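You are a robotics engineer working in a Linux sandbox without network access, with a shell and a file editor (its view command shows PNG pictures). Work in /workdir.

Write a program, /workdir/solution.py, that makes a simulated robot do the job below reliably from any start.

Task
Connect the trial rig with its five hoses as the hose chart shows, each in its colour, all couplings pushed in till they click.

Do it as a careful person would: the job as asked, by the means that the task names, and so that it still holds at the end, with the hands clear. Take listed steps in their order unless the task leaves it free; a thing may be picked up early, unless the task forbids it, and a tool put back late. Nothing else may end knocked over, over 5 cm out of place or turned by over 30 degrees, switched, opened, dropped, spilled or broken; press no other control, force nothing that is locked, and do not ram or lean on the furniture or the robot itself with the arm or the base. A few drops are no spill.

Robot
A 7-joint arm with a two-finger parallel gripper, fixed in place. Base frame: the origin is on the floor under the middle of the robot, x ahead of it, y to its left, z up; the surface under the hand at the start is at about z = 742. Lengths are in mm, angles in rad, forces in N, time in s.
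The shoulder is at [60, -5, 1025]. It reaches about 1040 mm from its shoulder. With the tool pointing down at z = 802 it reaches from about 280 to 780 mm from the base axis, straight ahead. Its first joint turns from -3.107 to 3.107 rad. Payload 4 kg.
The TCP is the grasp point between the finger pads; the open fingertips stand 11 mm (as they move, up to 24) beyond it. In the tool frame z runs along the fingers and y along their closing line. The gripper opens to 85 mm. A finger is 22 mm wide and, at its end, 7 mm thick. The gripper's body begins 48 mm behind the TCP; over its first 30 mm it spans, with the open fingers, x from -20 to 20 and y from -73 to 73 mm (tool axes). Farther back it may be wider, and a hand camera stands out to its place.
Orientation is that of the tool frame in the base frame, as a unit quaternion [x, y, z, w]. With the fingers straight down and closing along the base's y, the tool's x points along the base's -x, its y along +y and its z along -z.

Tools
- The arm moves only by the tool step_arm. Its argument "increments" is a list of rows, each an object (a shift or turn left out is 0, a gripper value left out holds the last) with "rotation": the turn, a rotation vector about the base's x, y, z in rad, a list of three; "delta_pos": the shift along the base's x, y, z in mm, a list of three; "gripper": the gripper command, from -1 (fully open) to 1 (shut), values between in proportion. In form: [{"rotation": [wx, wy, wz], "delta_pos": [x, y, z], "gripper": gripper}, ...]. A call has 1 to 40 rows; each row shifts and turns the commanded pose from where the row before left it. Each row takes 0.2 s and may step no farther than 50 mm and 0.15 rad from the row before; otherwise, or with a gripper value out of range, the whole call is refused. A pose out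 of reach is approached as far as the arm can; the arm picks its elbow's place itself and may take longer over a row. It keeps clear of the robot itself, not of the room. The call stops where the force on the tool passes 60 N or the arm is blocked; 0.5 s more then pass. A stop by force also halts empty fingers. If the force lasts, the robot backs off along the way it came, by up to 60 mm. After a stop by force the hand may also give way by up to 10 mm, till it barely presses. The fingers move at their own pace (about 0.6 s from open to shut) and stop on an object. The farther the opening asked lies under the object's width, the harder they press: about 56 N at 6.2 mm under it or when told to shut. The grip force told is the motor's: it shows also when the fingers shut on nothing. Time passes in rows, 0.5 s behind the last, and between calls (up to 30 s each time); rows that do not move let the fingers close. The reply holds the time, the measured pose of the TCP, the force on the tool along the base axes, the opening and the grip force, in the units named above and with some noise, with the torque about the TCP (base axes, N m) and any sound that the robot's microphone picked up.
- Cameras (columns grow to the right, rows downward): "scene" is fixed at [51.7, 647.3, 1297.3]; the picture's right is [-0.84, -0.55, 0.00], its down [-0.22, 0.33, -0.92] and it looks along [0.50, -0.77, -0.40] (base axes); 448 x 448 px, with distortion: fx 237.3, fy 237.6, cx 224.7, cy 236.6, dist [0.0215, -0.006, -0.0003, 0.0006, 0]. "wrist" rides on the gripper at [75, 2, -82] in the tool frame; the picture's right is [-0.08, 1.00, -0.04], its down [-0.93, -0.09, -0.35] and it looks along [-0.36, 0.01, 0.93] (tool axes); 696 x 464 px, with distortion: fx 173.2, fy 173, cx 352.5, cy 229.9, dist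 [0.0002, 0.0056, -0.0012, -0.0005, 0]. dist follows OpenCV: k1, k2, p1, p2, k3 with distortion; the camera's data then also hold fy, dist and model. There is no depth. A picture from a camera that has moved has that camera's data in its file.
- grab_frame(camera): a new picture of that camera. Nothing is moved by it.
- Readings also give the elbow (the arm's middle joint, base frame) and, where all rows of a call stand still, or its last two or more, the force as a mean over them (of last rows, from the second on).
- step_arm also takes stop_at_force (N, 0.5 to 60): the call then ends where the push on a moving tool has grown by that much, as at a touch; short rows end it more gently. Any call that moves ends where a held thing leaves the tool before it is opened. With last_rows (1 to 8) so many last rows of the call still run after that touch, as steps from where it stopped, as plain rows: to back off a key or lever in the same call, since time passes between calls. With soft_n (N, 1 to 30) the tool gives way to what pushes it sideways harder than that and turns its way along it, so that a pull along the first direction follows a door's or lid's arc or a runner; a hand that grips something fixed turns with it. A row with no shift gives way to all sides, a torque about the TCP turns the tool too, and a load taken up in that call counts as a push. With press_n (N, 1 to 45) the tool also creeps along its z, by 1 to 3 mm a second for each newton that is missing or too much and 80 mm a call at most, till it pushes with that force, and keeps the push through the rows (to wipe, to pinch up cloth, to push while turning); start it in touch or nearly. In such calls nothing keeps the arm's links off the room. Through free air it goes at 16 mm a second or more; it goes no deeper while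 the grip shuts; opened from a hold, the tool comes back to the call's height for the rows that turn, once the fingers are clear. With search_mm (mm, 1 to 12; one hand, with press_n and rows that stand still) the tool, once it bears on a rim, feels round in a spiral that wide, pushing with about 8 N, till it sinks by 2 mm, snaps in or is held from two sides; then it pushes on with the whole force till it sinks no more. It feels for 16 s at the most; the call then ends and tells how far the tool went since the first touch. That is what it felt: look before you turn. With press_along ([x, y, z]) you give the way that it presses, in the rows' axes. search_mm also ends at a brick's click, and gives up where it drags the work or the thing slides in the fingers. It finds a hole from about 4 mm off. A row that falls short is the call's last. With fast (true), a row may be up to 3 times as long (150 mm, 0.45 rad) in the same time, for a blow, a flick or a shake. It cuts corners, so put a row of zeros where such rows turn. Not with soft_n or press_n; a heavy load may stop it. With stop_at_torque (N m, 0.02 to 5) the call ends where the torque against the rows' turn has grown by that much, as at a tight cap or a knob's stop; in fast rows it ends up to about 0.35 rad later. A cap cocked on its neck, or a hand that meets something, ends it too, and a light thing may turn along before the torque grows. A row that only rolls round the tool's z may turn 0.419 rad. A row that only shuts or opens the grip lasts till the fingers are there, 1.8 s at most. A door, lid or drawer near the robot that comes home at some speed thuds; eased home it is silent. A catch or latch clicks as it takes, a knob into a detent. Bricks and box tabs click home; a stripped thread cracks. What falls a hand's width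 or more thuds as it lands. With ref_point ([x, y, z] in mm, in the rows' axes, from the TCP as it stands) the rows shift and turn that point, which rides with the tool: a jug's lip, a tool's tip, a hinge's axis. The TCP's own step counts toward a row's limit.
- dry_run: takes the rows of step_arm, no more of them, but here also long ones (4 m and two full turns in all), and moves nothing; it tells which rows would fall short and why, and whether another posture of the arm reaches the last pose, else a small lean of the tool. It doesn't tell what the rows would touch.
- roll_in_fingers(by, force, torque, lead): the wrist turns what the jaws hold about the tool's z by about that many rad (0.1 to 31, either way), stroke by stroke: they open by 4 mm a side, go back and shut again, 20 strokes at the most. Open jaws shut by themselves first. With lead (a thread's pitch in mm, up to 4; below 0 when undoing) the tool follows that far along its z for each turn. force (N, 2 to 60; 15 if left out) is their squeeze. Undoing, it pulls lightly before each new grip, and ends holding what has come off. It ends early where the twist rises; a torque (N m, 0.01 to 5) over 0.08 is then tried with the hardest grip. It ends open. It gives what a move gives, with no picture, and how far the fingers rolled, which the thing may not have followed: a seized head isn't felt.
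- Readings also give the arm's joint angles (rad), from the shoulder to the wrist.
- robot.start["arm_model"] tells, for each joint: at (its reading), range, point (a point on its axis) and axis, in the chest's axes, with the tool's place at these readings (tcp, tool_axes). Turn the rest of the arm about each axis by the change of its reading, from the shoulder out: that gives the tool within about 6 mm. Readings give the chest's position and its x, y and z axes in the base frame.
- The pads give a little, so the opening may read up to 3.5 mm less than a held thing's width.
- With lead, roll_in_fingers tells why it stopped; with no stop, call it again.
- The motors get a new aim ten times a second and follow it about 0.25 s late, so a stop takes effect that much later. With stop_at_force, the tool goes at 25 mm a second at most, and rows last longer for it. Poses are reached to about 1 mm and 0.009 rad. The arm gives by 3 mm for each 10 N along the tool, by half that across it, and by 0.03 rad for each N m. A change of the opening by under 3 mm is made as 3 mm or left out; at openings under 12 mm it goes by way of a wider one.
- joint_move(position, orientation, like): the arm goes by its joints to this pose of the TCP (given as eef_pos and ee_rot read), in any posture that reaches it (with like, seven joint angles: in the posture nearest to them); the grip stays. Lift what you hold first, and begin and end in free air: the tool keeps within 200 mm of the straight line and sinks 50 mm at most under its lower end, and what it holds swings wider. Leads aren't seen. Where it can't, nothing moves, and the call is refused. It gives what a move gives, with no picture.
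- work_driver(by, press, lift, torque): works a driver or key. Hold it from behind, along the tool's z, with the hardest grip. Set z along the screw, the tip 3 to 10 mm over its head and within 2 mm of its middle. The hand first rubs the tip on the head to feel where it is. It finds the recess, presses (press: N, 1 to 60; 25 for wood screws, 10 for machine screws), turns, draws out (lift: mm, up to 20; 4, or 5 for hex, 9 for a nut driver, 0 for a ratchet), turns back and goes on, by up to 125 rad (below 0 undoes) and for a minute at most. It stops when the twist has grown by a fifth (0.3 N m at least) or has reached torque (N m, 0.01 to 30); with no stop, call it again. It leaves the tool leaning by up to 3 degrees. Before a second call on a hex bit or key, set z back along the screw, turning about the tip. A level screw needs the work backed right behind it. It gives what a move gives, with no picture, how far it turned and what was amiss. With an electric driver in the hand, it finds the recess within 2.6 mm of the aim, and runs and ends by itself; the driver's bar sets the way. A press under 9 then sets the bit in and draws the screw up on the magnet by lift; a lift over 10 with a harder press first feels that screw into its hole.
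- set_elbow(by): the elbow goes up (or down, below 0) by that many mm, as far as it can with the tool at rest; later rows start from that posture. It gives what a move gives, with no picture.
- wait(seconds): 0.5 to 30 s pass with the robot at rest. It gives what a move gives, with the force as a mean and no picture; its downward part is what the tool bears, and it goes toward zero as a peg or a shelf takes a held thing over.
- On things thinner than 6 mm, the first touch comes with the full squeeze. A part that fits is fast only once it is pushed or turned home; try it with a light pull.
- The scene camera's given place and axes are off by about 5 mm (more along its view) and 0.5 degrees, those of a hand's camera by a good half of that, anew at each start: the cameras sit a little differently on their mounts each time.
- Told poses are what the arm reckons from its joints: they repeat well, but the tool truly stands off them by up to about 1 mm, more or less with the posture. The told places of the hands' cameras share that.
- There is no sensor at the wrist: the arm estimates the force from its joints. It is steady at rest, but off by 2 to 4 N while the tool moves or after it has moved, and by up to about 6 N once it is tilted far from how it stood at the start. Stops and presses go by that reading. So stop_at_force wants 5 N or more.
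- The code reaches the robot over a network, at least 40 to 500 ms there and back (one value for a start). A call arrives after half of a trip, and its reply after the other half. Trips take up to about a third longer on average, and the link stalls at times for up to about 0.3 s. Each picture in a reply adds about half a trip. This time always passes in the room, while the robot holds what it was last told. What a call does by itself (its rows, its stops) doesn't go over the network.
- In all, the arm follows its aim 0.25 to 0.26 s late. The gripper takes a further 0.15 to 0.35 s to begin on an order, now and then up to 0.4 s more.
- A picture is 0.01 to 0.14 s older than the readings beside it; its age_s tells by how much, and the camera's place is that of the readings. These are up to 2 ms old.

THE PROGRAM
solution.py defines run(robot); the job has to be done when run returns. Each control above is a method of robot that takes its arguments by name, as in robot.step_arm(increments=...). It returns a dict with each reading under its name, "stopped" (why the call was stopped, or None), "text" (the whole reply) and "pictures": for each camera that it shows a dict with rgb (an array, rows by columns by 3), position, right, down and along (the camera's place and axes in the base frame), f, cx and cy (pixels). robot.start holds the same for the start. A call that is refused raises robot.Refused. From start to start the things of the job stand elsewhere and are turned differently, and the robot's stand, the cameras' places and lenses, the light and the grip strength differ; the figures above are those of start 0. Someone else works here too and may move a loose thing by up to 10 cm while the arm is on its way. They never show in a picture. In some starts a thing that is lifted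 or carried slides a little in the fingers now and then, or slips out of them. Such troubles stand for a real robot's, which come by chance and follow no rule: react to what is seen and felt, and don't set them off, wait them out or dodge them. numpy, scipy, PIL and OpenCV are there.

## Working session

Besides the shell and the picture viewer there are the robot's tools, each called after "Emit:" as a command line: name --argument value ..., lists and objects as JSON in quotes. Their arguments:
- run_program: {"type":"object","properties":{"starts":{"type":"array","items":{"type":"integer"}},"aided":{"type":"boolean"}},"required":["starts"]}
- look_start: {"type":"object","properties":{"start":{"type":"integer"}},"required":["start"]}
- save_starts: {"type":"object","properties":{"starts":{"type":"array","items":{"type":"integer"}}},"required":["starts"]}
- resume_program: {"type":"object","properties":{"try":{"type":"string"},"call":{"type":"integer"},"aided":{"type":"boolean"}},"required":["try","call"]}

Start 0 reads:
time_s: 0.0
eef_pos: [346.3, -146.5, 1185.0]
ee_rot: [0.001, 1.0, 0.001, -0.001]
wrist_force: [0.0, 0.0, 0.0]
ft_torque: [0.0, 0.0, 0.0]
opening: 85.1
gripper_force: 0.0
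joint angles: [-0.023, 0.016, 0.471, 1.4, -0.009, 1.728, -2.651]
elbow: [69.0, -6.1, 1445.0]
chest position: [-0.1, 0.0, 1024.8]
chest axes: [[1.0, 0.0, 0.0], [0.0, 1.0, 0.0], [0.0, 0.0, 1.0]]
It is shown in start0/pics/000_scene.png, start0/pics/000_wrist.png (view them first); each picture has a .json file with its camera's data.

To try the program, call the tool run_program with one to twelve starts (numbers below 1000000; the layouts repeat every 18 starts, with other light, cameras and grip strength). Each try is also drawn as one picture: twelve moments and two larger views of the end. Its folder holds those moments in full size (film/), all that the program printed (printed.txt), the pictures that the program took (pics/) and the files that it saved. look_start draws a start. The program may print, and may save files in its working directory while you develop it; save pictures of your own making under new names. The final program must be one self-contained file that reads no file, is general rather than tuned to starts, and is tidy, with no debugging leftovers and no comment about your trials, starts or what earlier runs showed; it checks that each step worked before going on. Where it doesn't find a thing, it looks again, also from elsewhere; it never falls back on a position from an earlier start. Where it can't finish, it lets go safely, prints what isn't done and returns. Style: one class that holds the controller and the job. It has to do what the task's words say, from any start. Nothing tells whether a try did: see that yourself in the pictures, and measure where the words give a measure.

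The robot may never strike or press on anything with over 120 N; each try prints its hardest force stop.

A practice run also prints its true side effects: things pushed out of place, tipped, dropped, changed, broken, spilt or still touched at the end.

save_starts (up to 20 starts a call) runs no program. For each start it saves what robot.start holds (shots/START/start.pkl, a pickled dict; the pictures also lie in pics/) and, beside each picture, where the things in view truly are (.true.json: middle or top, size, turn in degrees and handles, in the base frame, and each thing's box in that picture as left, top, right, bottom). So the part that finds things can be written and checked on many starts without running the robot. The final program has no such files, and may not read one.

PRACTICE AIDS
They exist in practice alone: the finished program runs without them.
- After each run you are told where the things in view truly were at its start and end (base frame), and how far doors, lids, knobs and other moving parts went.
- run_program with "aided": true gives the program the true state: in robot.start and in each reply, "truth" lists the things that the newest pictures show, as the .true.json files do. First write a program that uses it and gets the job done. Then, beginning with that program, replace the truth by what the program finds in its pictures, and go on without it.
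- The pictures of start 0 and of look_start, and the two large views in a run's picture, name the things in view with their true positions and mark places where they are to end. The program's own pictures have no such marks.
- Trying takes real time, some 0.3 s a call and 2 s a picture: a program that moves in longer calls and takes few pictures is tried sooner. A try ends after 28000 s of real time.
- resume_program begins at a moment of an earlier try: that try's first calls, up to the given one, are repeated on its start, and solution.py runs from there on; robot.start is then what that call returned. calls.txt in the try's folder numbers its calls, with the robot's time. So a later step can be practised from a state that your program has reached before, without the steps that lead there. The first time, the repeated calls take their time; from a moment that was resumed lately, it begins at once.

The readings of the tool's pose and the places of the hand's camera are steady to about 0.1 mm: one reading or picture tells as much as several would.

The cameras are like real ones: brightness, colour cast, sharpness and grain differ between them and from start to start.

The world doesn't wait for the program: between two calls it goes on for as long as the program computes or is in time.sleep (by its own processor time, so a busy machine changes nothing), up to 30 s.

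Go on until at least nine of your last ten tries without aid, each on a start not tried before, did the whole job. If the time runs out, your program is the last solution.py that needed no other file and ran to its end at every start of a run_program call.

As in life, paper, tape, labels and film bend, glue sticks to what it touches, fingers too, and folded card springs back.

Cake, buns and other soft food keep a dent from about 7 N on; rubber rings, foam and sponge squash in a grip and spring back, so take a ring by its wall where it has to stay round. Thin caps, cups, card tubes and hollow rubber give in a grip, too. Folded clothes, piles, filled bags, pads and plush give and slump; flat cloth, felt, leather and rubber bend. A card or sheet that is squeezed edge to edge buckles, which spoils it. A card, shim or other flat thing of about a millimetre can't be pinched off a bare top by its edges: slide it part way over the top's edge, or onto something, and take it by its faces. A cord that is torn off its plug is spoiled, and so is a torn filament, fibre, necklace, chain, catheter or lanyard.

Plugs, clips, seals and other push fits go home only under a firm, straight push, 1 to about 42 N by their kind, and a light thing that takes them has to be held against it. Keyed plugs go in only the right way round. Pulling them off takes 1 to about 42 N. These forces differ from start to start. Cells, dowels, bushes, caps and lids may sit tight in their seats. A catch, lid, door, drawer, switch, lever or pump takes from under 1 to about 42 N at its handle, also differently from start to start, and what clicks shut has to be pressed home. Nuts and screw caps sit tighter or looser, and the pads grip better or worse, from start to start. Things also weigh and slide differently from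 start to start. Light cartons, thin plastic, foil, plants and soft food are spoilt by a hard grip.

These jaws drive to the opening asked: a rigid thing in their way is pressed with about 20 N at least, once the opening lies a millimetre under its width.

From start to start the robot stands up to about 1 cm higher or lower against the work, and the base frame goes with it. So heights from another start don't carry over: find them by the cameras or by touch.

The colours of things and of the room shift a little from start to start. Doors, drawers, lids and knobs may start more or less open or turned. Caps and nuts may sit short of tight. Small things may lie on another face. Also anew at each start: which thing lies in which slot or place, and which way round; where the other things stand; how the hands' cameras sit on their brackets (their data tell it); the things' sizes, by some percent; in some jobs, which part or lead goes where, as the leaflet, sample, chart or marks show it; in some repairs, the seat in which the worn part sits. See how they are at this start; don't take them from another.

View /workdir/start0/pics/000_scene.png

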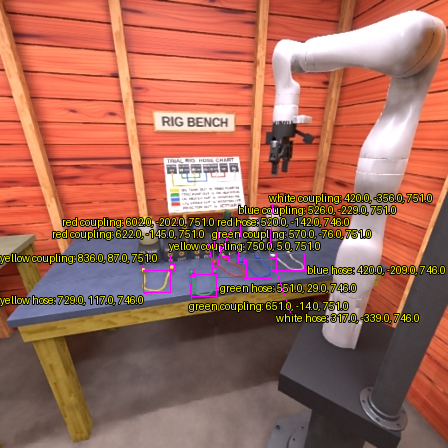

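View /workdir/start0/pics/000_wrist.png

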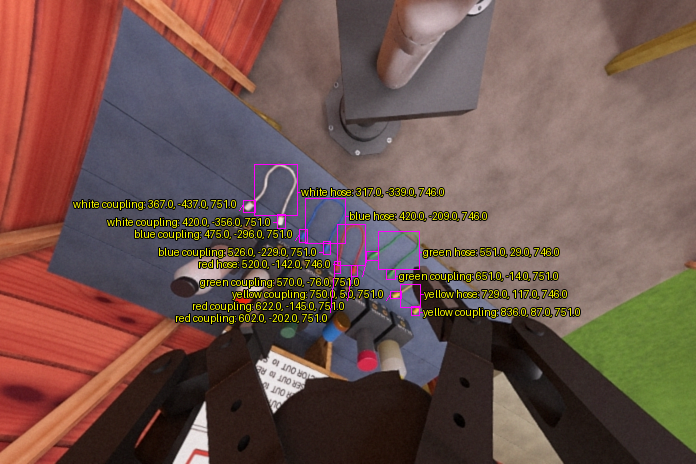

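```bash
cd /workdir; ls -laR . | head -50; cat start0/pics/*.json; nproc; free -g; python3 -c "import cv2, scipy, numpy; print(cv2.__version__, scipy.__version__, numpy.__version__)"
```

```text
.:
total 16
drwxr-xr-x  4 agent agent 4096 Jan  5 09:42 .
drwxr-xr-x 22 root  root  4096 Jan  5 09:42 ..
drwxr-xr-x  2 agent agent 4096 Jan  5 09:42 pics
drwxr-xr-x  3 agent agent 4096 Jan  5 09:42 start0

./pics:
total 8
drwxr-xr-x 2 agent agent 4096 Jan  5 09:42 .
drwxr-xr-x 4 agent agent 4096 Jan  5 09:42 ..

./start0:
total 12
drwxr-xr-x 3 agent agent 4096 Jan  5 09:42 .
drwxr-xr-x 4 agent agent 4096 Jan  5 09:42 ..
drwxr-xr-x 2 agent agent 4096 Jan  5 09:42 pics

./start0/pics:
total 776
drwxr-xr-x 2 agent agent   4096 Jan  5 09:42 .
drwxr-xr-x 3 agent agent   4096 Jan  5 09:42 ..
-rw-r--r-- 1 agent agent    272 Jan  1  1970 000_scene.json
-rw-r--r-- 1 agent agent 294537 Jan  1  1970 000_scene.png
-rw-r--r-- 1 agent agent    274 Jan  1  1970 000_wrist.json
-rw-r--r-- 1 agent agent 481724 Jan  1  1970 000_wrist.png
{"position": [51.7, 647.3, 1297.3], "right": [-0.8373, -0.5468, 0.0], "down": [-0.218, 0.3338, -0.9171], "along": [0.5014, -0.7679, -0.3986], "f": 237.3, "cx": 224.7, "cy": 236.6, "fy": 237.6, "dist": [0.0215, -0.006, -0.0003, 0.0006, 0], "model": "radial", "age_s": 0.07}{"position": [270.9, -144.6, 1266.0], "right": [0.077, 0.9962, 0.0418], "down": [0.9309, -0.0868, 0.3548], "along": [0.3571, 0.0116, -0.934], "f": 173.2, "cx": 352.5, "cy": 229.9, "fy": 173.0, "dist": [0.0002, 0.0056, -0.0012, -0.0005, 0], "model": "radial", "age_s": 0.027}2
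               total        used        free      shared  buff/cache   available
Mem:               3           0           3           0           0           3
Swap:              0           0           0
4.12.0 1.16.1 2.3.5
```

Emit:
save_starts --starts '[0,1,2,3,4,5,6,7,8,9,10,11,12,13,14,15,16,17]'

```text
shots/0: start.pkl, pics/000_scene.true.json, pics/000_wrist.true.json
shots/1: start.pkl, pics/000_scene.true.json, pics/000_wrist.true.json
shots/2: start.pkl, pics/000_scene.true.json, pics/000_wrist.true.json
shots/3: start.pkl, pics/000_scene.true.json, pics/000_wrist.true.json
shots/4: start.pkl, pics/000_scene.true.json, pics/000_wrist.true.json
shots/5: start.pkl, pics/000_scene.true.json, pics/000_wrist.true.json
shots/6: start.pkl, pics/000_scene.true.json, pics/000_wrist.true.json
shots/7: start.pkl, pics/000_scene.true.json, pics/000_wrist.true.json
shots/8: start.pkl, pics/000_scene.true.json, pics/000_wrist.true.json
shots/9: start.pkl, pics/000_scene.true.json, pics/000_wrist.true.json
shots/10: start.pkl, pics/000_scene.true.json, pics/000_wrist.true.json
shots/11: start.pkl, pics/000_scene.true.json, pics/000_wrist.true.json
shots/12: start.pkl, pics/000_scene.true.json, pics/000_wrist.true.json
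shots/13: start.pkl, pics/000_scene.true.json, pics/000_wrist.true.json
shots/14: start.pkl, pics/000_scene.true.json, pics/000_wrist.true.json
shots/15: start.pkl, pics/000_scene.true.json, pics/000_wrist.true.json
shots/16: start.pkl, pics/000_scene.true.json, pics/000_wrist.true.json
shots/17: start.pkl, pics/000_scene.true.json, pics/000_wrist.true.json
```

```bash
cd /workdir; ls shots/0/pics; cat shots/0/pics/000_scene.true.json; echo; cat shots/0/pics/000_wrist.true.json; python3 -c "
import pickle
d=pickle.load(open('shots/0/start.pkl','rb'))
for k,v in d.items():
    if k=='pictures':
        for c,p in v.items(): print(c,{a:(b if a!='rgb' else b.shape) for a,b in p.items()})
    else: print(k,v)
"; pip list 2>/dev/null; fc-list | head -30
```

```text
000_scene.json
000_scene.png
000_scene.true.json
000_wrist.json
000_wrist.png
000_wrist.true.json
{"time_s": 0.0, "things": [{"name": "yellow hose", "centre": [729.0, 117.0, 746.0], "corners": [[727.0, 169.0, 745.0], [674.0, 135.0, 745.0], [739.0, 25.0, 751.0], [818.0, 100.0, 751.0]], "top_z": 751.0, "box": [143, 270, 170, 292]}, {"name": "yellow coupling", "centre": [836.0, 87.0, 751.0], "size": [16.0, 16.0, 46.0], "yaw": -125.0, "tilt": 90, "foot_top_z": [742.0, 759.0], "box": [141, 267, 145, 273]}, {"name": "yellow coupling", "centre": [750.0, 5.0, 751.0], "size": [16.0, 16.0, 46.0], "yaw": -151.0, "tilt": 90, "foot_top_z": [742.0, 759.0], "box": [169, 264, 174, 271]}, {"name": "green hose", "centre": [551.0, 29.0, 746.0], "corners": [[547.0, 83.0, 745.0], [499.0, 54.0, 745.0], [559.0, -56.0, 751.0], [634.0, 0.0, 751.0]], "top_z": 751.0, "box": [191, 274, 216, 296]}, {"name": "green coupling", "centre": [651.0, -14.0, 751.0], "size": [16.0, 16.0, 46.0], "yaw": -129.0, "tilt": 90, "foot_top_z": [742.0, 759.0],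 "box": [189, 269, 194, 276]}, {"name": "green coupling", "centre": [570.0, -76.0, 751.0], "size": [16.0, 16.0, 46.0], "yaw": -150.0, "tilt": 90, "foot_top_z": [742.0, 759.0], "box": [212, 268, 217, 275]}, {"name": "red hose", "centre": [520.0, -142.0, 746.0], "corners": [[601.0, -138.0, 751.0], [468.0, -108.0, 745.0], [459.0, -144.0, 745.0], [581.0, -194.0, 751.0]], "top_z": 751.0, "box": [217, 259, 246, 277]}, {"name": "red coupling", "centre": [622.0, -145.0, 751.0], "size": [16.0, 16.0, 46.0], "yaw": -109.0, "tilt": 90, "foot_top_z": [742.0, 759.0], "box": [211, 259, 218, 265]}, {"name": "red coupling", "centre": [602.0, -202.0, 751.0], "size": [16.0, 16.0, 46.0], "yaw": -109.0, "tilt": 90, "foot_top_z": [742.0, 759.0], "box": [221, 256, 228, 261]}, {"name": "blue hose", "centre": [420.0, -209.0, 746.0], "corners": [[507.0, -218.0, 751.0], [394.0, -156.0, 745.0], [365.0, -207.0, 745.0], [456.0, -284.0, 751.0]], "top_z": 751.0, "box": [243, 259, 271, 278]}, {"name": "blue coupling", "centre": [526.0, -229.0, 751.0], "size": [16.0, 16.0, 46.0], "yaw": -119.0, "tilt": 90, "foot_top_z": [742.0, 759.0], "box": [238, 257, 244, 263]}, {"name": "blue coupling", "centre": [475.0, -296.0, 751.0], "size": [16.0, 16.0, 46.0], "yaw": -123.0, "tilt": 90, "foot_top_z": [742.0, 759.0]}, {"name": "white hose", "centre": [317.0, -339.0, 746.0], "corners": [[400.0, -346.0, 751.0], [294.0, -289.0, 745.0], [260.0, -326.0, 746.0], [354.0, -419.0, 751.0]], "top_z": 751.0, "box": [276, 253, 304, 271]}, {"name": "white coupling", "centre": [420.0, -356.0, 751.0], "size": [16.0, 16.0, 46.0], "yaw": -117.0, "tilt": 90, "foot_top_z": [742.0, 759.0], "box": [269, 253, 276, 258]}, {"name": "white coupling", "centre": [367.0, -437.0, 751.0], "size": [16.0, 16.0, 46.0], "yaw": -146.0, "tilt": 90, "foot_top_z":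 [742.0, 759.0]}]}
{"time_s": 0.0, "things": [{"name": "yellow hose", "centre": [729.0, 117.0, 746.0], "corners": [[727.0, 169.0, 745.0], [674.0, 135.0, 745.0], [739.0, 25.0, 751.0], [818.0, 100.0, 751.0]], "top_z": 751.0, "box": [400, 284, 420, 307]}, {"name": "yellow coupling", "centre": [836.0, 87.0, 751.0], "size": [16.0, 16.0, 46.0], "yaw": -125.0, "tilt": 90, "foot_top_z": [742.0, 759.0], "box": [411, 306, 419, 315]}, {"name": "yellow coupling", "centre": [750.0, 5.0, 751.0], "size": [16.0, 16.0, 46.0], "yaw": -151.0, "tilt": 90, "foot_top_z": [742.0, 759.0], "box": [390, 291, 401, 298]}, {"name": "green hose", "centre": [551.0, 29.0, 746.0], "corners": [[547.0, 83.0, 745.0], [499.0, 54.0, 745.0], [559.0, -56.0, 751.0], [634.0, 0.0, 751.0]], "top_z": 751.0, "box": [378, 231, 419, 269]}, {"name": "green coupling", "centre": [651.0, -14.0, 751.0], "size": [16.0, 16.0, 46.0], "yaw": -129.0, "tilt": 90, "foot_top_z": [742.0, 759.0], "box": [386, 269, 395, 279]}, {"name": "green coupling", "centre": [570.0, -76.0, 751.0], "size": [16.0, 16.0, 46.0], "yaw": -150.0, "tilt": 90, "foot_top_z": [742.0, 759.0], "box": [366, 251, 378, 260]}, {"name": "red hose", "centre": [520.0, -142.0, 746.0], "corners": [[601.0, -138.0, 751.0], [468.0, -108.0, 745.0], [459.0, -144.0, 745.0], [581.0, -194.0, 751.0]], "top_z": 751.0, "box": [337, 224, 365, 265]}, {"name": "red coupling", "centre": [622.0, -145.0, 751.0], "size": [16.0, 16.0, 46.0], "yaw": -109.0, "tilt": 90, "foot_top_z": [742.0, 759.0], "box": [351, 265, 357, 276]}, {"name": "red coupling", "centre": [602.0, -202.0, 751.0], "size": [16.0, 16.0, 46.0], "yaw": -109.0, "tilt": 90, "foot_top_z": [742.0, 759.0], "box": [334, 261, 340, 273]}, {"name": "blue hose", "centre": [420.0, -209.0, 746.0], "corners": [[507.0, -218.0, 751.0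], [394.0, -156.0, 745.0], [365.0, -207.0, 745.0], [456.0, -284.0, 751.0]], "top_z": 751.0, "box": [305, 198, 345, 243]}, {"name": "blue coupling", "centre": [526.0, -229.0, 751.0], "size": [16.0, 16.0, 46.0], "yaw": -119.0, "tilt": 90, "foot_top_z": [742.0, 759.0], "box": [323, 241, 330, 254]}, {"name": "blue coupling", "centre": [475.0, -296.0, 751.0], "size": [16.0, 16.0, 46.0], "yaw": -123.0, "tilt": 90, "foot_top_z": [742.0, 759.0], "box": [299, 229, 307, 242]}, {"name": "white hose", "centre": [317.0, -339.0, 746.0], "corners": [[400.0, -346.0, 751.0], [294.0, -289.0, 745.0], [260.0, -326.0, 746.0], [354.0, -419.0, 751.0]], "top_z": 751.0, "box": [254, 164, 297, 215]}, {"name": "white coupling", "centre": [420.0, -356.0, 751.0], "size": [16.0, 16.0, 46.0], "yaw": -117.0, "tilt": 90, "foot_top_z": [742.0, 759.0], "box": [277, 214, 285, 228]}, {"name": "white coupling", "centre": [367.0, -437.0, 751.0], "size": [16.0, 16.0, 46.0], "yaw": -146.0, "tilt": 90, "foot_top_z": [742.0, 759.0], "box": [243, 200, 255, 212]}]}stopped None
text time_s: 0.0
eef_pos: [346.3, -146.5, 1185.0]
ee_rot: [0.001, 1.0, 0.001, -0.001]
wrist_force: [0.0, 0.0, 0.0]
ft_torque: [0.0, 0.0, 0.0]
opening: 85.1
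gripper_force: 0.0
joint angles: [-0.023, 0.016, 0.471, 1.4, -0.009, 1.728, -2.651]
elbow: [69.0, -6.1, 1445.0]
chest position: [-0.1, 0.0, 1024.8]
chest axes: [[1.0, 0.0, 0.0], [0.0, 1.0, 0.0], [0.0, 0.0, 1.0]]
time_s 0.0
eef_pos [346.3, -146.5, 1185.0]
ee_rot [0.001, 1.0, 0.001, -0.001]
wrist_force [0.0, 0.0, 0.0]
ft_torque [0.0, 0.0, 0.0]
opening 85.1
gripper_force 0.0
joint angles [-0.023, 0.016, 0.471, 1.4, -0.009, 1.728, -2.651]
elbow [69.0, -6.1, 1445.0]
chest position [-0.1, 0.0, 1024.8]
chest axes [[1.0, 0.0, 0.0], [0.0, 1.0, 0.0], [0.0, 0.0, 1.0]]
scene {'position': array([  51.7,  647.3, 1297.3]), 'right': array([-0.8373, -0.5468,  0.    ]), 'down': array([-0.218 ,  0.3338, -0.9171]), 'along': array([ 0.5014, -0.7679, -0.3986]), 'f': 237.3, 'cx': 224.7, 'cy': 236.6, 'fy': 237.6, 'dist': array([ 0.0215, -0.006 , -0.0003,  0.0006,  0.    ]), 'model': 'radial', 'age_s': 0.07, 'rgb': (448, 448, 3)}
wrist {'position': array([ 270.9, -144.6, 1266. ]), 'right': array([0.077 , 0.9962, 0.0418]), 'down': array([ 0.9309, -0.0868,  0.3548]), 'along': array([ 0.3571,  0.0116, -0.934 ]), 'f': 173.2, 'cx': 352.5, 'cy': 229.9, 'fy': 173.0, 'dist': array([ 0.0002,  0.0056, -0.0012, -0.0005,  0.    ]), 'model': 'radial', 'age_s': 0.027, 'rgb': (464, 696, 3)}
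arm_model {'at': [-0.02199, 0.01588, 0.47072, 1.40045, -0.00803, 1.72857, -2.6515], 'range': [[-3.05433, 3.05433], [-2.19911, 2.19911], [-3.05433, 3.05433], [0.03491, 2.53073], [-3.05433, 3.05433], [-2.04204, 2.04204], [-3.05433, 3.05433]], 'point': [[60.0, 0.0, -128.4], [59.9, -5.4, 0.0], [63.1, -11.8, 210.4], [69.4, -6.3, 420.7], [254.0, -97.8, 453.1], [346.3, -147.0, 469.5], [346.2, -146.7, 302.1]], 'axis': [[0.0, 0.0, 1.0], [0.022, 0.9998, 0.0], [-0.0159, 0.0003, -0.9999], [0.4729, 0.8811, -0.0072], [-0.8709, 0.4661, -0.1556], [0.4718, 0.8817, 0.0007], [0.001, -0.0013, 1.0]], 'slides': [False, False, False, False, False, False, False], 'tcp': [346.1, -146.5, 160.0], 'tool_axes': [[-1.0, 0.0012, 0.001], [0.0012, 1.0, 0.0013], [-0.001, 0.0013, -1.0]]}bash: fc-list: command not found
```

```bash
cd /workdir; mkdir -p v; python3 -c "
import cv2,numpy as np
ims=[cv2.imread(f'shots/{i}/pics/000_scene.png') for i in range(18)]
for i,m in enumerate(ims): cv2.putText(m,str(i),(5,25),0,0.8,(255,255,255),2)
cv2.imwrite('v/a.png',np.vstack([np.hstack(ims[r*3:r*3+3]) for r in range(3)]))
cv2.imwrite('v/b.png',np.vstack([np.hstack(ims[r*3:r*3+3]) for r in range(3,6)]))
"
```

```text
(no output)
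```

View /workdir/v/a.png

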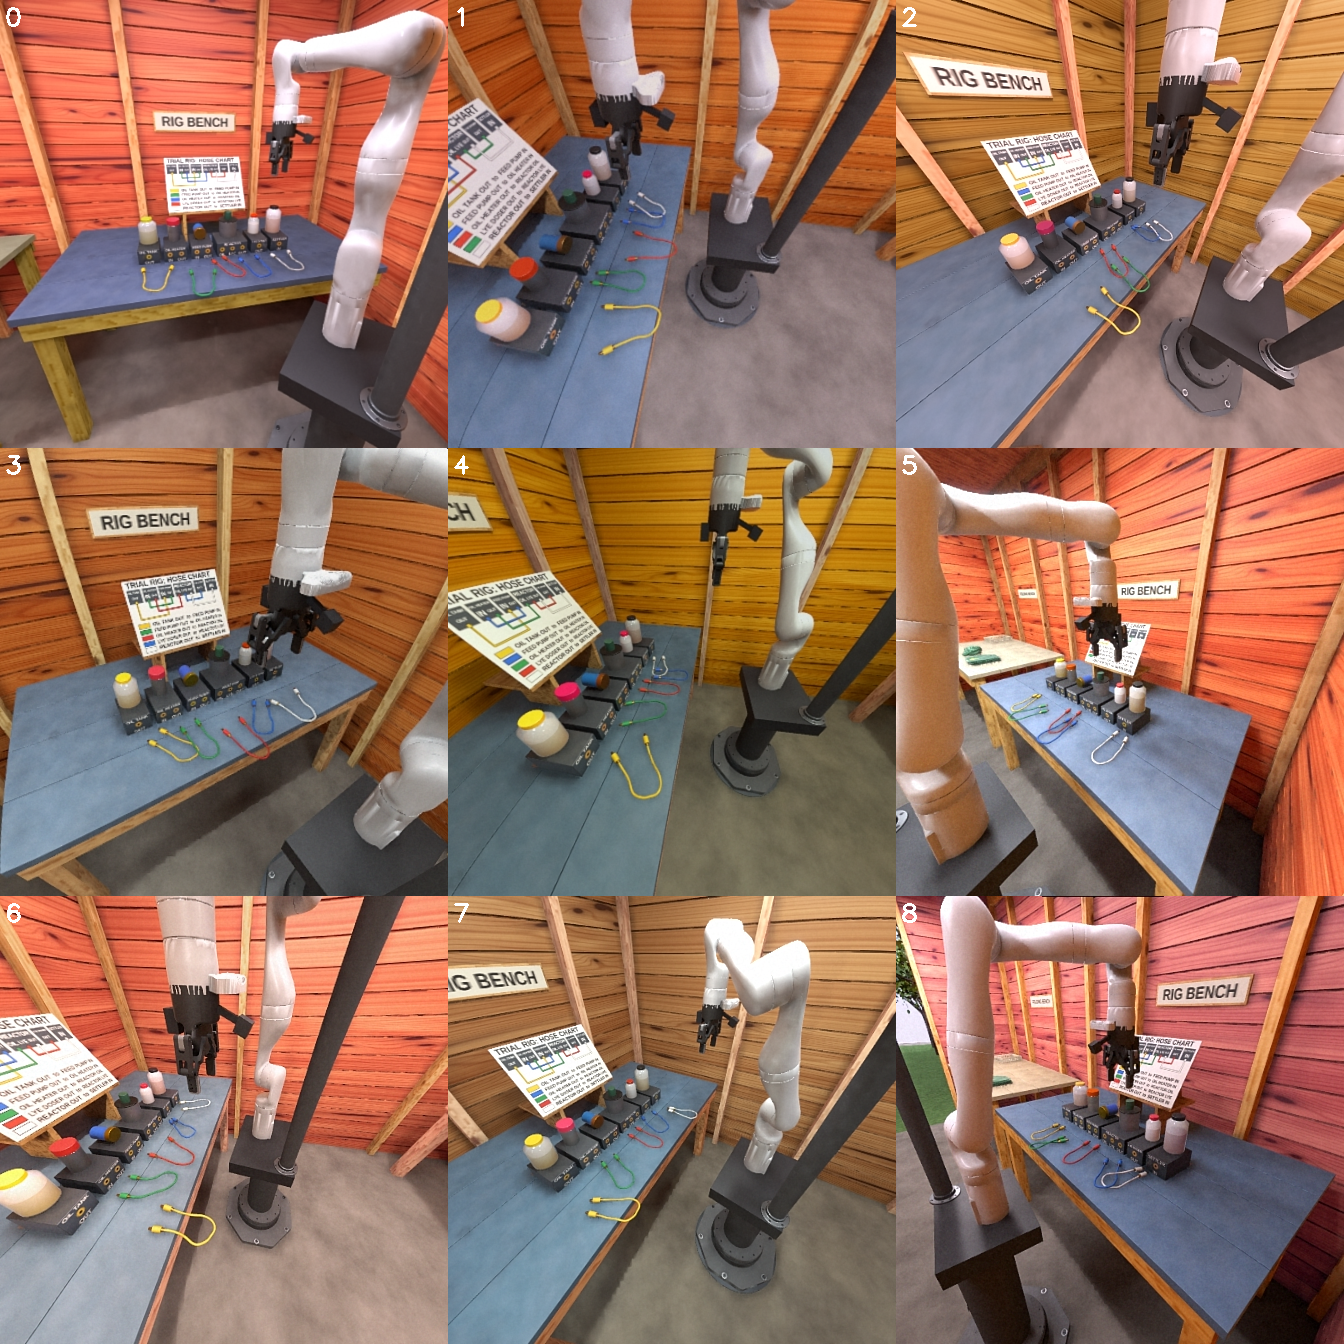

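View /workdir/v/b.png

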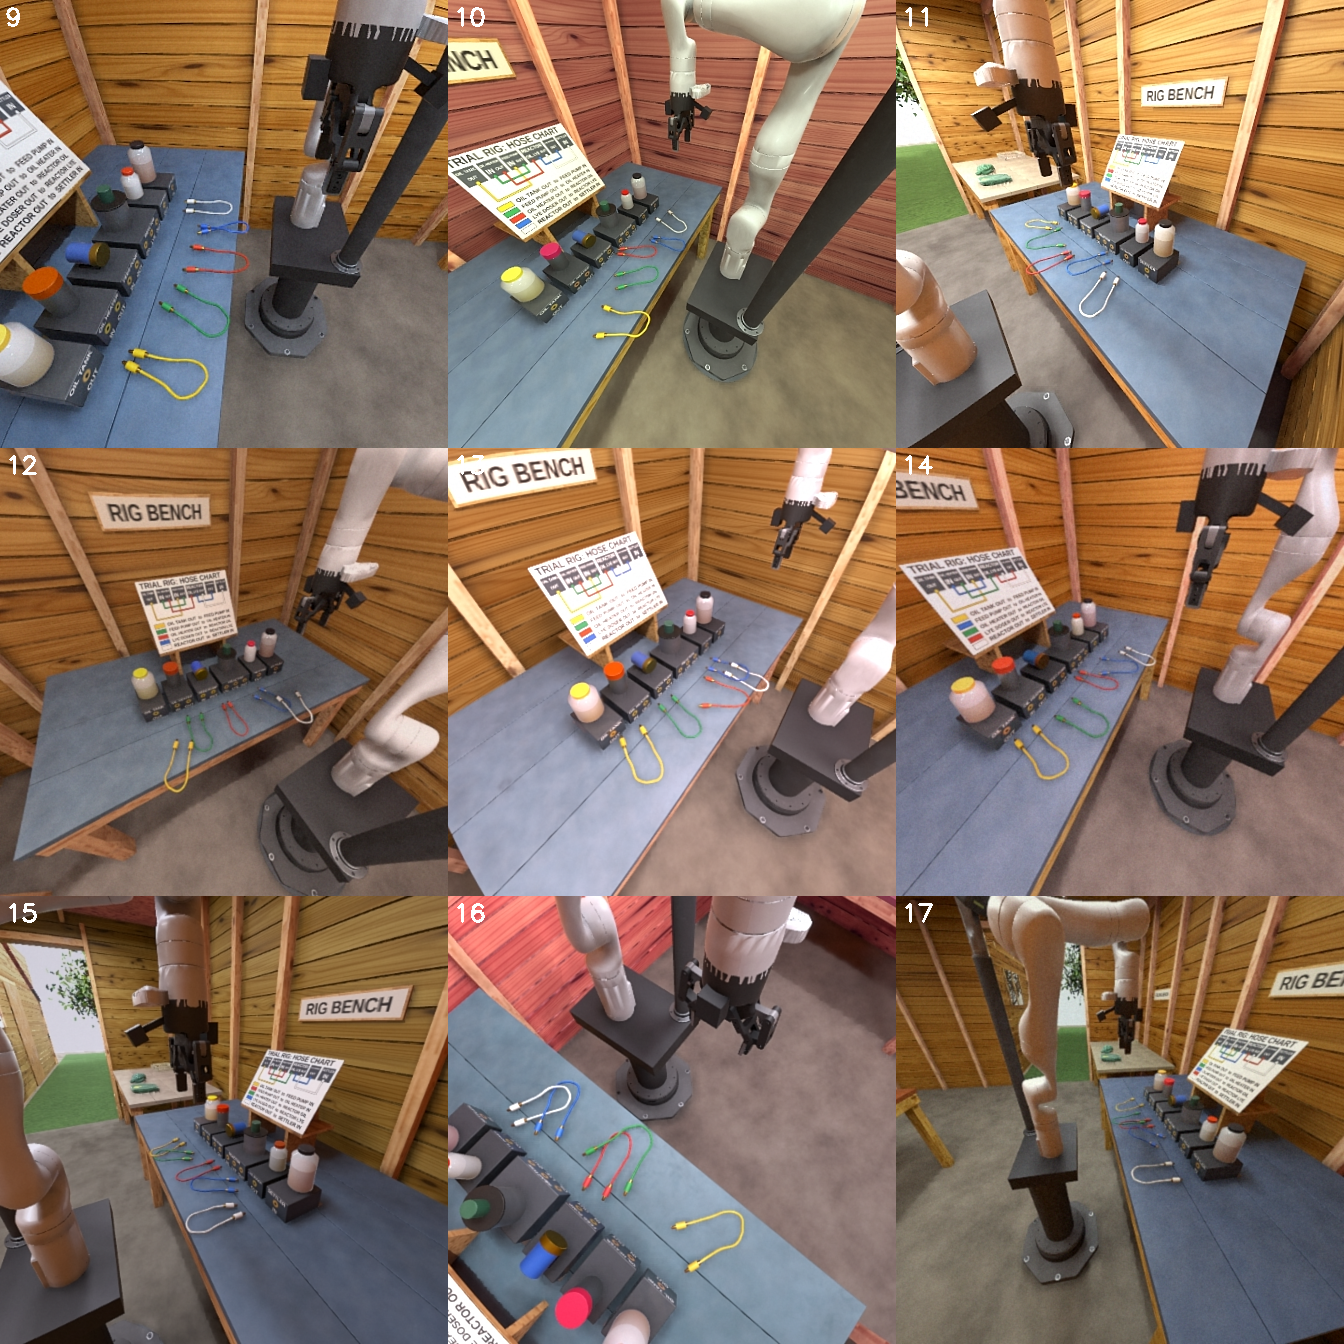

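```bash
cd /workdir; python3 -c "
import cv2,numpy as np,json,pickle
ims=[cv2.imread(f'shots/{i}/pics/000_wrist.png') for i in range(18)]
print([m.shape for m in ims])
for i in range(18):
    d=pickle.load(open(f'shots/{i}/start.pkl','rb'))
    w=d['pictures']['wrist']
    from scipy.spatial.transform import Rotation as R
    Rm=R.from_quat(d['ee_rot']).as_matrix()
    print(i,d['eef_pos'],d['ee_rot'],'cam',np.round(Rm.T@(w['position']-d['eef_pos'])),np.round(Rm.T@w['along'],2),np.round(Rm.T@w['right'],2),w['f'],d['chest position'])
    t={}
    for c in ['scene','wrist']:
        for th in json.load(open(f'shots/{i}/pics/000_{c}.true.json'))['things']:
            t[(th['name'],tuple(th['centre']))]=th
    print('   ',[(k[0][0],*[int(x) for x in k[1]],int(v.get('yaw'))) for k,v in t.items() if 'coupling' in k[0]], set(tuple(v['size']) for v in t.values() if 'size' in v), set(k[0] for k in t if 'hose' not in k[0] and 'coupl' not in k[0]))
ims=[cv2.resize(m,(696,464)) for m in ims]
for i,m in enumerate(ims): cv2.putText(m,str(i),(5,25),0,0.8,(255,255,255),2)
cv2.imwrite('v/a.png',np.vstack([np.hstack(ims[r*2:r*2+2]) for r in range(3)]))
"
```

```text
[(464, 696, 3), (464, 696, 3), (464, 696, 3), (464, 696, 3), (464, 696, 3), (464, 696, 3), (464, 696, 3), (464, 696, 3), (464, 696, 3), (464, 696, 3), (464, 696, 3), (464, 696, 3), (464, 696, 3), (464, 696, 3), (464, 696, 3), (464, 696, 3), (464, 696, 3), (464, 696, 3)]
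0 [346.3, -146.5, 1185.0] [0.001, 1.0, 0.001, -0.001] cam [ 76.   2. -81.] [-0.36  0.01  0.93] [-0.07  1.   -0.04] 173.2 [-0.1, 0.0, 1024.8]
    [('y', 836, 87, 751, -125), ('y', 750, 5, 751, -151), ('g', 651, -14, 751, -129), ('g', 570, -76, 751, -150), ('r', 622, -145, 751, -109), ('r', 602, -202, 751, -109), ('b', 526, -229, 751, -119), ('b', 475, -296, 751, -123), ('w', 420, -356, 751, -117), ('w', 367, -437, 751, -146)] {(16.0, 16.0, 46.0)} set()
1 [375.6, 264.9, 1165.9] [0.0, 1.0, 0.0, 0.0] cam [ 76.   5. -82.] [-0.41  0.05  0.91] [ 0.01  1.   -0.06] 205.3 [0.0, -0.0, 1024.7]
    [('y', 426, 560, 745, -57), ('y', 462, 447, 745, -83), ('g', 530, 378, 745, -90), ('g', 524, 340, 745, -79), ('r', 440, 273, 745, -73), ('r', 444, 157, 745, -103), ('b', 511, 106, 745, -89), ('b', 505, 38, 745, -94), ('w', 515, -6, 746, -119), ('w', 488, -62, 745, -120)] {(16.0, 16.0, 46.0)} set()
2 [332.3, 176.8, 1173.2] [0.0, 1.0, 0.0, 0.0] cam [ 77.  -6. -79.] [-0.36 -0.01  0.93] [-0.08  1.   -0.02] 218.0 [0.1, 0.1, 1024.9]
    [('y', 456, 358, 744, -83), ('y', 466, 281, 744, -104), ('g', 500, 177, 744, -105), ('g', 484, 114, 744, -107), ('r', 601, 137, 744, -119), ('r', 573, 84, 744, -119), ('b', 572, -95, 744, -113), ('b', 567, -115, 744, -77), ('w', 519, -167, 745, -117), ('w', 495, -214, 744, -103)] {(16.0, 16.0, 46.0)} set()
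3 [331.4, 177.7, 1193.4] [0.0, 1.0, 0.0, 0.0] cam [ 80.   4. -81.] [-0.5  -0.04  0.86] [-0.02  1.    0.03] 201.5 [-0.0, 0.2, 1024.9]
    [('y', 625, 398, 740, -60), ('y', 655, 346, 740, -60), ('g', 620, 282, 741, -86), ('g', 627, 217, 740, -88), ('r', 529, 152, 740, -79), ('r', 544, 67, 740, -90), ('b', 596, -33, 740, -128), ('b', 564, -80, 740, -123), ('w', 557, -108, 740, -63), ('w', 557, -242, 740, -113)] {(16.0, 16.0, 46.0)} set()
4 [367.9, 78.9, 1188.6] [0.0, 1.0, 0.0, 0.0] cam [ 77.   2. -83.] [-0.39  0.04  0.92] [ 0.02  1.   -0.04] 214.3 [-0.1, 0.1, 1024.8]
    [('y', 631, 428, 740, -128), ('y', 552, 356, 740, -151), ('g', 645, 306, 740, -66), ('g', 671, 209, 740, -66), ('r', 637, 125, 740, -91), ('r', 635, 65, 740, -91), ('b', 598, 29, 740, -84), ('b', 604, -31, 740, -84), ('w', 649, -129, 740, -168), ('w', 598, -144, 740, -161)] {(17.0, 17.0, 47.0)} set()
5 [443.5, -122.5, 1131.9] [0.0, 1.0, 0.0, 0.0] cam [ 75.  -5. -80.] [-0.41 -0.04  0.91] [0.02 1.   0.06] 285.3 [-0.1, -0.2, 1024.9]
    [('y', 507, 553, 739, -82), ('y', 516, 526, 739, -69), ('g', 476, 403, 739, -115), ('g', 451, 349, 739, -115), ('r', 528, 254, 739, -75), ('r', 549, 193, 739, -74), ('b', 478, 188, 739, -90), ('b', 482, 143, 739, -83), ('w', 550, -60, 739, -94), ('w', 548, -118, 739, -73)] {(16.0, 16.0, 45.0)} set()
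6 [191.1, 324.0, 1141.0] [0.001, 1.0, 0.0, 0.0] cam [ 78.  -3. -81.] [-0.38  0.06  0.92] [ 0.04  1.   -0.05] 256.4 [0.0, -0.2, 1024.8]
    [('y', 295, 502, 752, -80), ('y', 298, 443, 752, -90), ('g', 455, 444, 752, -82), ('g', 471, 377, 752, -86), ('r', 471, 272, 752, -92), ('r', 450, 170, 752, -114), ('b', 507, 35, 752, -108), ('w', 502, -71, 752, -55), ('w', 551, -131, 752, -57)] {(16.0, 16.0, 44.0)} set()
7 [372.0, -55.5, 1170.8] [0.0, 1.0, 0.001, 0.0] cam [ 77.   4. -84.] [-0.36 -0.07  0.93] [-0.03  1.    0.06] 227.3 [0.1, -0.2, 1024.9]
    [('y', 455, 543, 739, -67), ('y', 484, 504, 739, -52), ('g', 586, 387, 739, -103), ('g', 573, 328, 739, -102), ('r', 614, 193, 739, -86), ('r', 618, 134, 739, -86), ('b', 657, 54, 739, -117), ('b', 638, -22, 739, -95), ('w', 574, -94, 739, -81), ('w', 584, -115, 739, -66)] {(17.0, 17.0, 48.0)} set()
8 [466.6, -83.7, 1110.9] [0.001, 1.0, -0.001, 0.001] cam [ 80.   6. -80.] [-0.47 -0.03  0.88] [-0.05  1.    0.  ] 227.6 [0.0, 0.0, 1024.9]
    [('y', 453, 452, 755, -80), ('y', 467, 408, 755, -72), ('g', 419, 308, 756, 105), ('g', 418, 275, 757, 63), ('r', 496, 200, 755, -71), ('r', 516, 143, 755, -71), ('b', 490, 26, 755, -50), ('b', 529, -13, 755, -48), ('w', 566, -87, 756, -105), ('w', 558, -121, 755, -92)] {(17.0, 17.0, 47.0)} set()
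9 [138.0, 349.4, 1137.0] [-0.002, 1.0, -0.001, 0.0] cam [ 81.   0. -79.] [-0.45  0.07  0.89] [-0.04  0.99 -0.1 ] 199.5 [-0.0, -0.0, 1024.9]
    [('y', 446, 546, 748, -102), ('y', 442, 519, 748, -91), ('g', 421, 404, 748, -110), ('g', 401, 347, 748, -110), ('r', 393, 283, 748, -80), ('r', 396, 199, 748, -90), ('b', 392, 129, 750, 125), ('b', 398, 104, 748, 83), ('w', 472, 33, 748, -83), ('w', 484, -22, 748, -80)] {(16.0, 16.0, 46.0)} set()
10 [358.3, -115.0, 1177.4] [0.001, 1.0, 0.0, 0.0] cam [ 75.  -0. -81.] [-0.48 -0.07  0.87] [0.04 0.99 0.1 ] 256.3 [-0.1, -0.1, 1024.8]
    [('y', 370, 445, 741, -59), ('y', 412, 369, 741, -82), ('g', 421, 283, 741, -46), ('g', 464, 240, 741, -46), ('r', 531, 156, 741, -68), ('r', 543, 129, 741, -52), ('b', 440, 20, 741, -84), ('b', 444, -6, 741, -69), ('w', 500, -123, 741, -102), ('w', 474, -208, 741, -113)] {(16.0, 16.0, 45.0)} set()
11 [355.3, -122.6, 1188.3] [-0.001, 1.0, 0.001, 0.0] cam [ 77.  -4. -85.] [-0.47 -0.    0.88] [0.02 1.   0.01] 189.4 [-0.1, -0.1, 1024.7]
    [('y', 529, 471, 752, -151), ('y', 478, 445, 752, -146), ('g', 512, 399, 752, -90), ('g', 464, 259, 752, -131), ('r', 456, 193, 752, -108), ('r', 452, 157, 752, -93), ('b', 569, 80, 753, -107), ('b', 552, 22, 753, -107), ('w', 495, -25, 752, -65), ('w', 516, -80, 752, -61)] {(16.0, 16.0, 45.0)} set()
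12 [376.4, 1.2, 1165.5] [0.0, 1.0, 0.0, 0.0] cam [ 80.  -0. -80.] [-0.42 -0.02  0.91] [-0.1   1.   -0.03] 243.8 [-0.2, 0.1, 1024.9]
    [('y', 474, 457, 739, -124), ('y', 441, 408, 739, -124), ('g', 559, 369, 739, -107), ('g', 541, 312, 739, -107), ('r', 537, 198, 739, -103), ('r', 534, 168, 739, -91), ('b', 508, 31, 739, -62), ('b', 535, -23, 739, -62), ('w', 445, -55, 740, -92), ('w', 420, -154, 739, -110)] {(17.0, 17.0, 48.0)} set()
13 [370.1, -69.5, 1194.1] [0.0, 1.0, 0.0, 0.001] cam [ 79.   3. -85.] [-0.42 -0.07  0.91] [0.05 0.99 0.1 ] 198.6 [-0.1, 0.1, 1024.6]
    [('y', 554, 499, 757, -119), ('y', 528, 431, 757, -109), ('g', 532, 327, 757, -104), ('g', 517, 268, 757, -104), ('r', 410, 229, 757, -51), ('r', 463, 111, 757, -82), ('b', 484, 59, 757, -77), ('b', 497, 1, 757, -77), ('w', 414, 43, 757, -89), ('w', 415, -17, 757, -89)] {(16.0, 16.0, 46.0)} set()
14 [242.6, 287.0, 1175.8] [0.0, 1.0, 0.0, 0.0] cam [ 85.  -1. -84.] [-0.51 -0.02  0.86] [0.01 1.   0.03] 209.8 [0.1, -0.2, 1024.8]
    [('y', 590, 514, 744, -101), ('y', 578, 455, 744, -101), ('g', 541, 388, 744, -88), ('g', 538, 303, 744, -97), ('r', 598, 202, 744, -87), ('r', 606, 163, 744, -79), ('b', 523, 124, 744, -50), ('b', 572, 34, 744, -72), ('w', 517, -51, 744, -95), ('w', 506, -100, 744, -96)] {(16.0, 16.0, 46.0)} set()
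15 [361.6, -104.8, 1172.9] [0.0, 1.0, 0.001, 0.0] cam [ 78.   3. -81.] [-0.46 -0.02  0.89] [0.05 1.   0.05] 238.8 [-0.2, -0.1, 1024.9]
    [('y', 492, 502, 745, -71), ('y', 509, 445, 745, -71), ('g', 511, 353, 746, -128), ('g', 485, 309, 745, -122), ('r', 562, 241, 745, -90), ('r', 567, 186, 745, -90), ('b', 587, 91, 745, -124), ('b', 553, 41, 745, -124), ('w', 511, -19, 746, -114), ('w', 513, -67, 745, -93)] {(17.0, 17.0, 47.0)} set()
16 [170.0, 407.4, 1096.5] [0.0, 1.0, 0.001, 0.0] cam [ 83.   1. -84.] [-0.39  0.05  0.92] [ 0.04  1.   -0.04] 203.1 [0.1, 0.1, 1024.7]
    [('y', 533, 631, 750, -114), ('y', 476, 550, 750, -130), ('g', 482, 382, 750, -75), ('g', 468, 236, 750, -115), ('r', 524, 344, 750, -78), ('r', 536, 286, 750, -78), ('b', 481, 132, 750, -69), ('b', 503, 73, 750, -70), ('w', 525, 20, 750, -120), ('w', 500, -25, 750, -116)] {(16.0, 16.0, 45.0)} set()
17 [375.8, 21.7, 1156.8] [0.0, 1.0, 0.001, 0.0] cam [ 83.   3. -82.] [-0.38  0.05  0.92] [-0.08  0.99 -0.08] 203.2 [-0.1, 0.0, 1024.9]
    [('y', 533, 418, 749, -63), ('y', 570, 324, 749, -72), ('g', 513, 234, 749, -78), ('g', 516, 139, 749, -94), ('r', 554, 155, 749, -96), ('r', 548, 96, 749, -96), ('b', 568, 8, 749, -133), ('b', 511, -48, 749, -143), ('w', 529, -167, 749, -93), ('w', 522, -245, 749, -97)] {(16.0, 16.0, 45.0)} set()
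```

View /workdir/v/a.png

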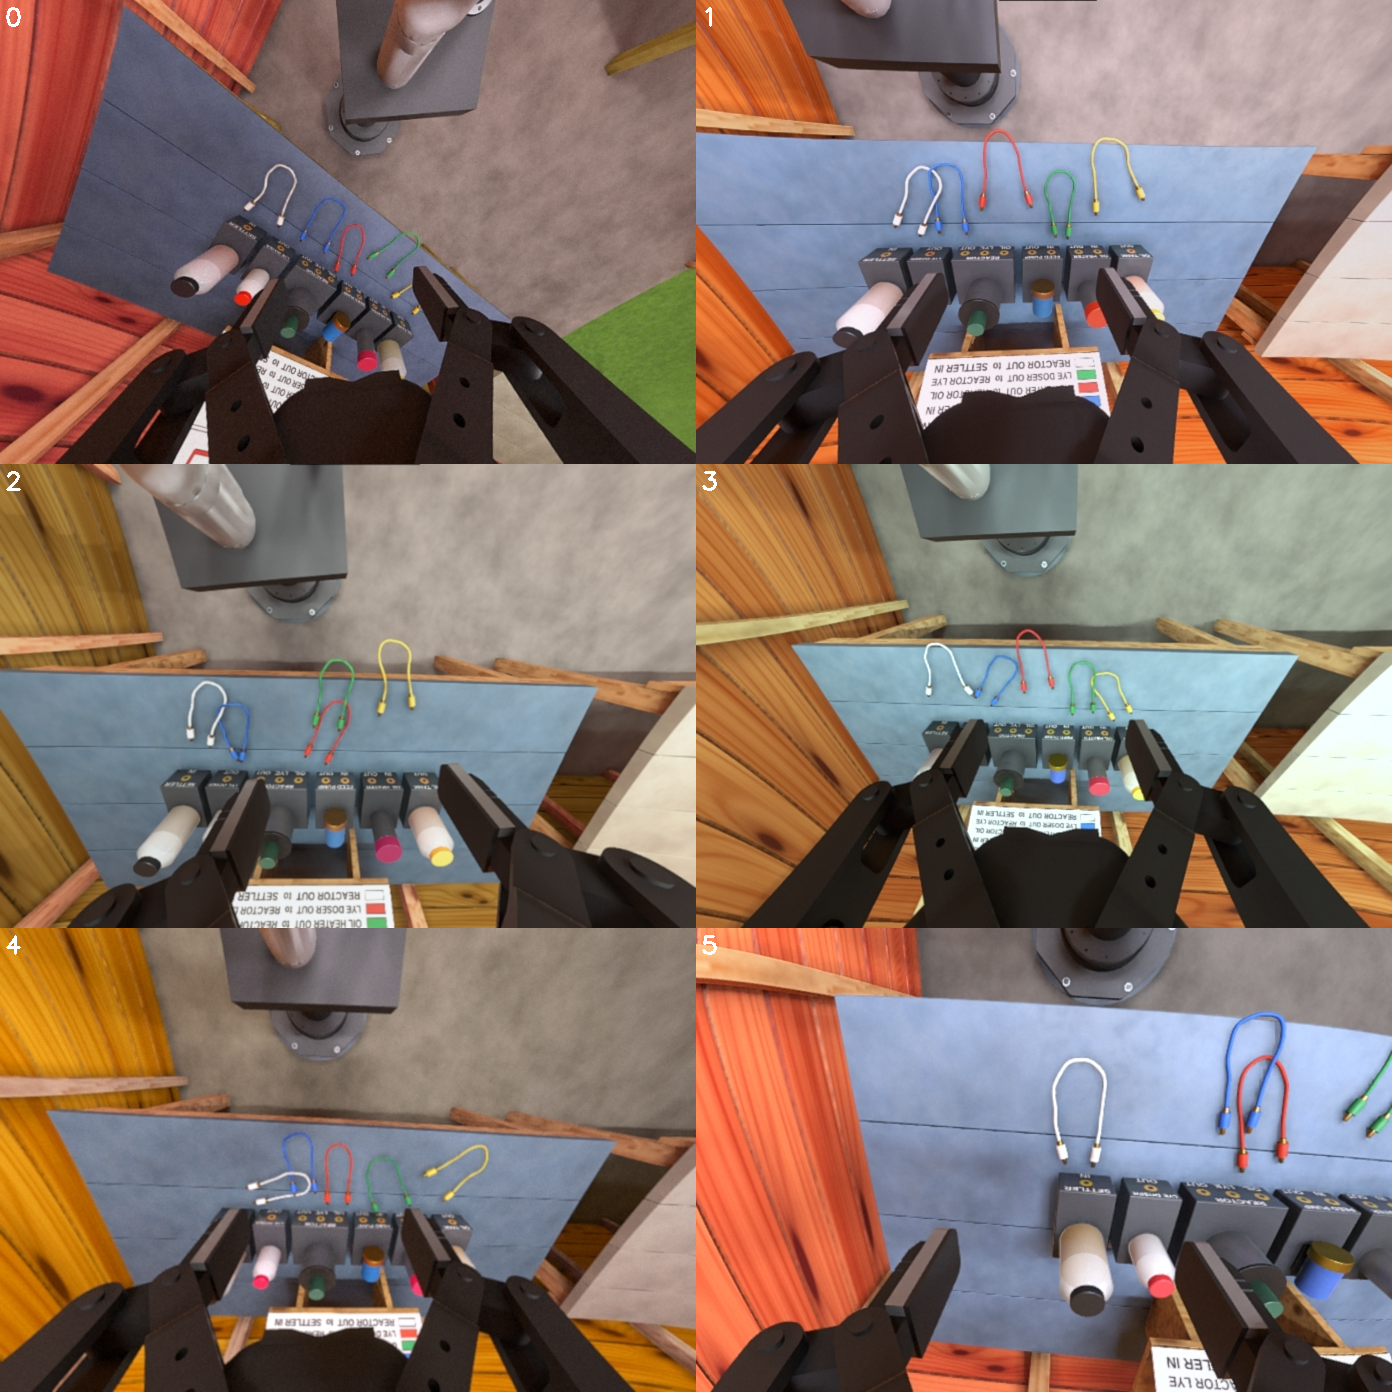

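```bash
cd /workdir; cat > solution.py <<'EOF'
import numpy as np, pickle
from scipy.spatial.transform import Rotation as Rot

def tool(yaw, pitch):
    base = np.diag([-1.0, 1, -1])
    return (Rot.from_euler('z', yaw) * Rot.from_euler('y', -pitch)).as_matrix() @ base

def run(robot):
    st = {'r': robot.start}
    def move(p, R, g=None):
        r = st['r']
        p0 = np.array(r['eef_pos']); R0 = Rot.from_quat(r['ee_rot'])
        dp = np.array(p) - p0; dr = (Rot.from_matrix(R) * R0.inv()).as_rotvec()
        n = int(max(1, np.ceil(np.linalg.norm(dp) / 40), np.ceil(np.linalg.norm(dr) / 0.12)))
        rows = [{'delta_pos': list(dp / n), 'rotation': list(dr / n)} for _ in range(n)]
        if g is not None: rows[0]['gripper'] = g
        st['r'] = robot.step_arm(increments=rows)
        print(st['r']['text'], list(st['r'].keys()), list(st['r']['pictures']))
    out = []
    def snap():
        r = robot.grab_frame(camera='wrist')
        print(r['text'], list(r.keys()))
        out.append(r)
    move([480, 200, 1000], tool(0, 0)); snap()
    move([560, 200, 1000], tool(0, 0.9)); snap()
    move([560, 200, 880], tool(0, 0.3)); snap()
    move([560, 200, 810], tool(0, 0.0)); snap()
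    move([560, 380, 810], tool(0, 0.0)); snap()
    move([530, 378, 790], tool(0, 0.0), 0.2); snap()
    move([560, 0, 810], tool(0, 0.0), 0.6); snap()
    pickle.dump(out, open('out.pkl', 'wb'))
EOF
```

```text
(no output)
```

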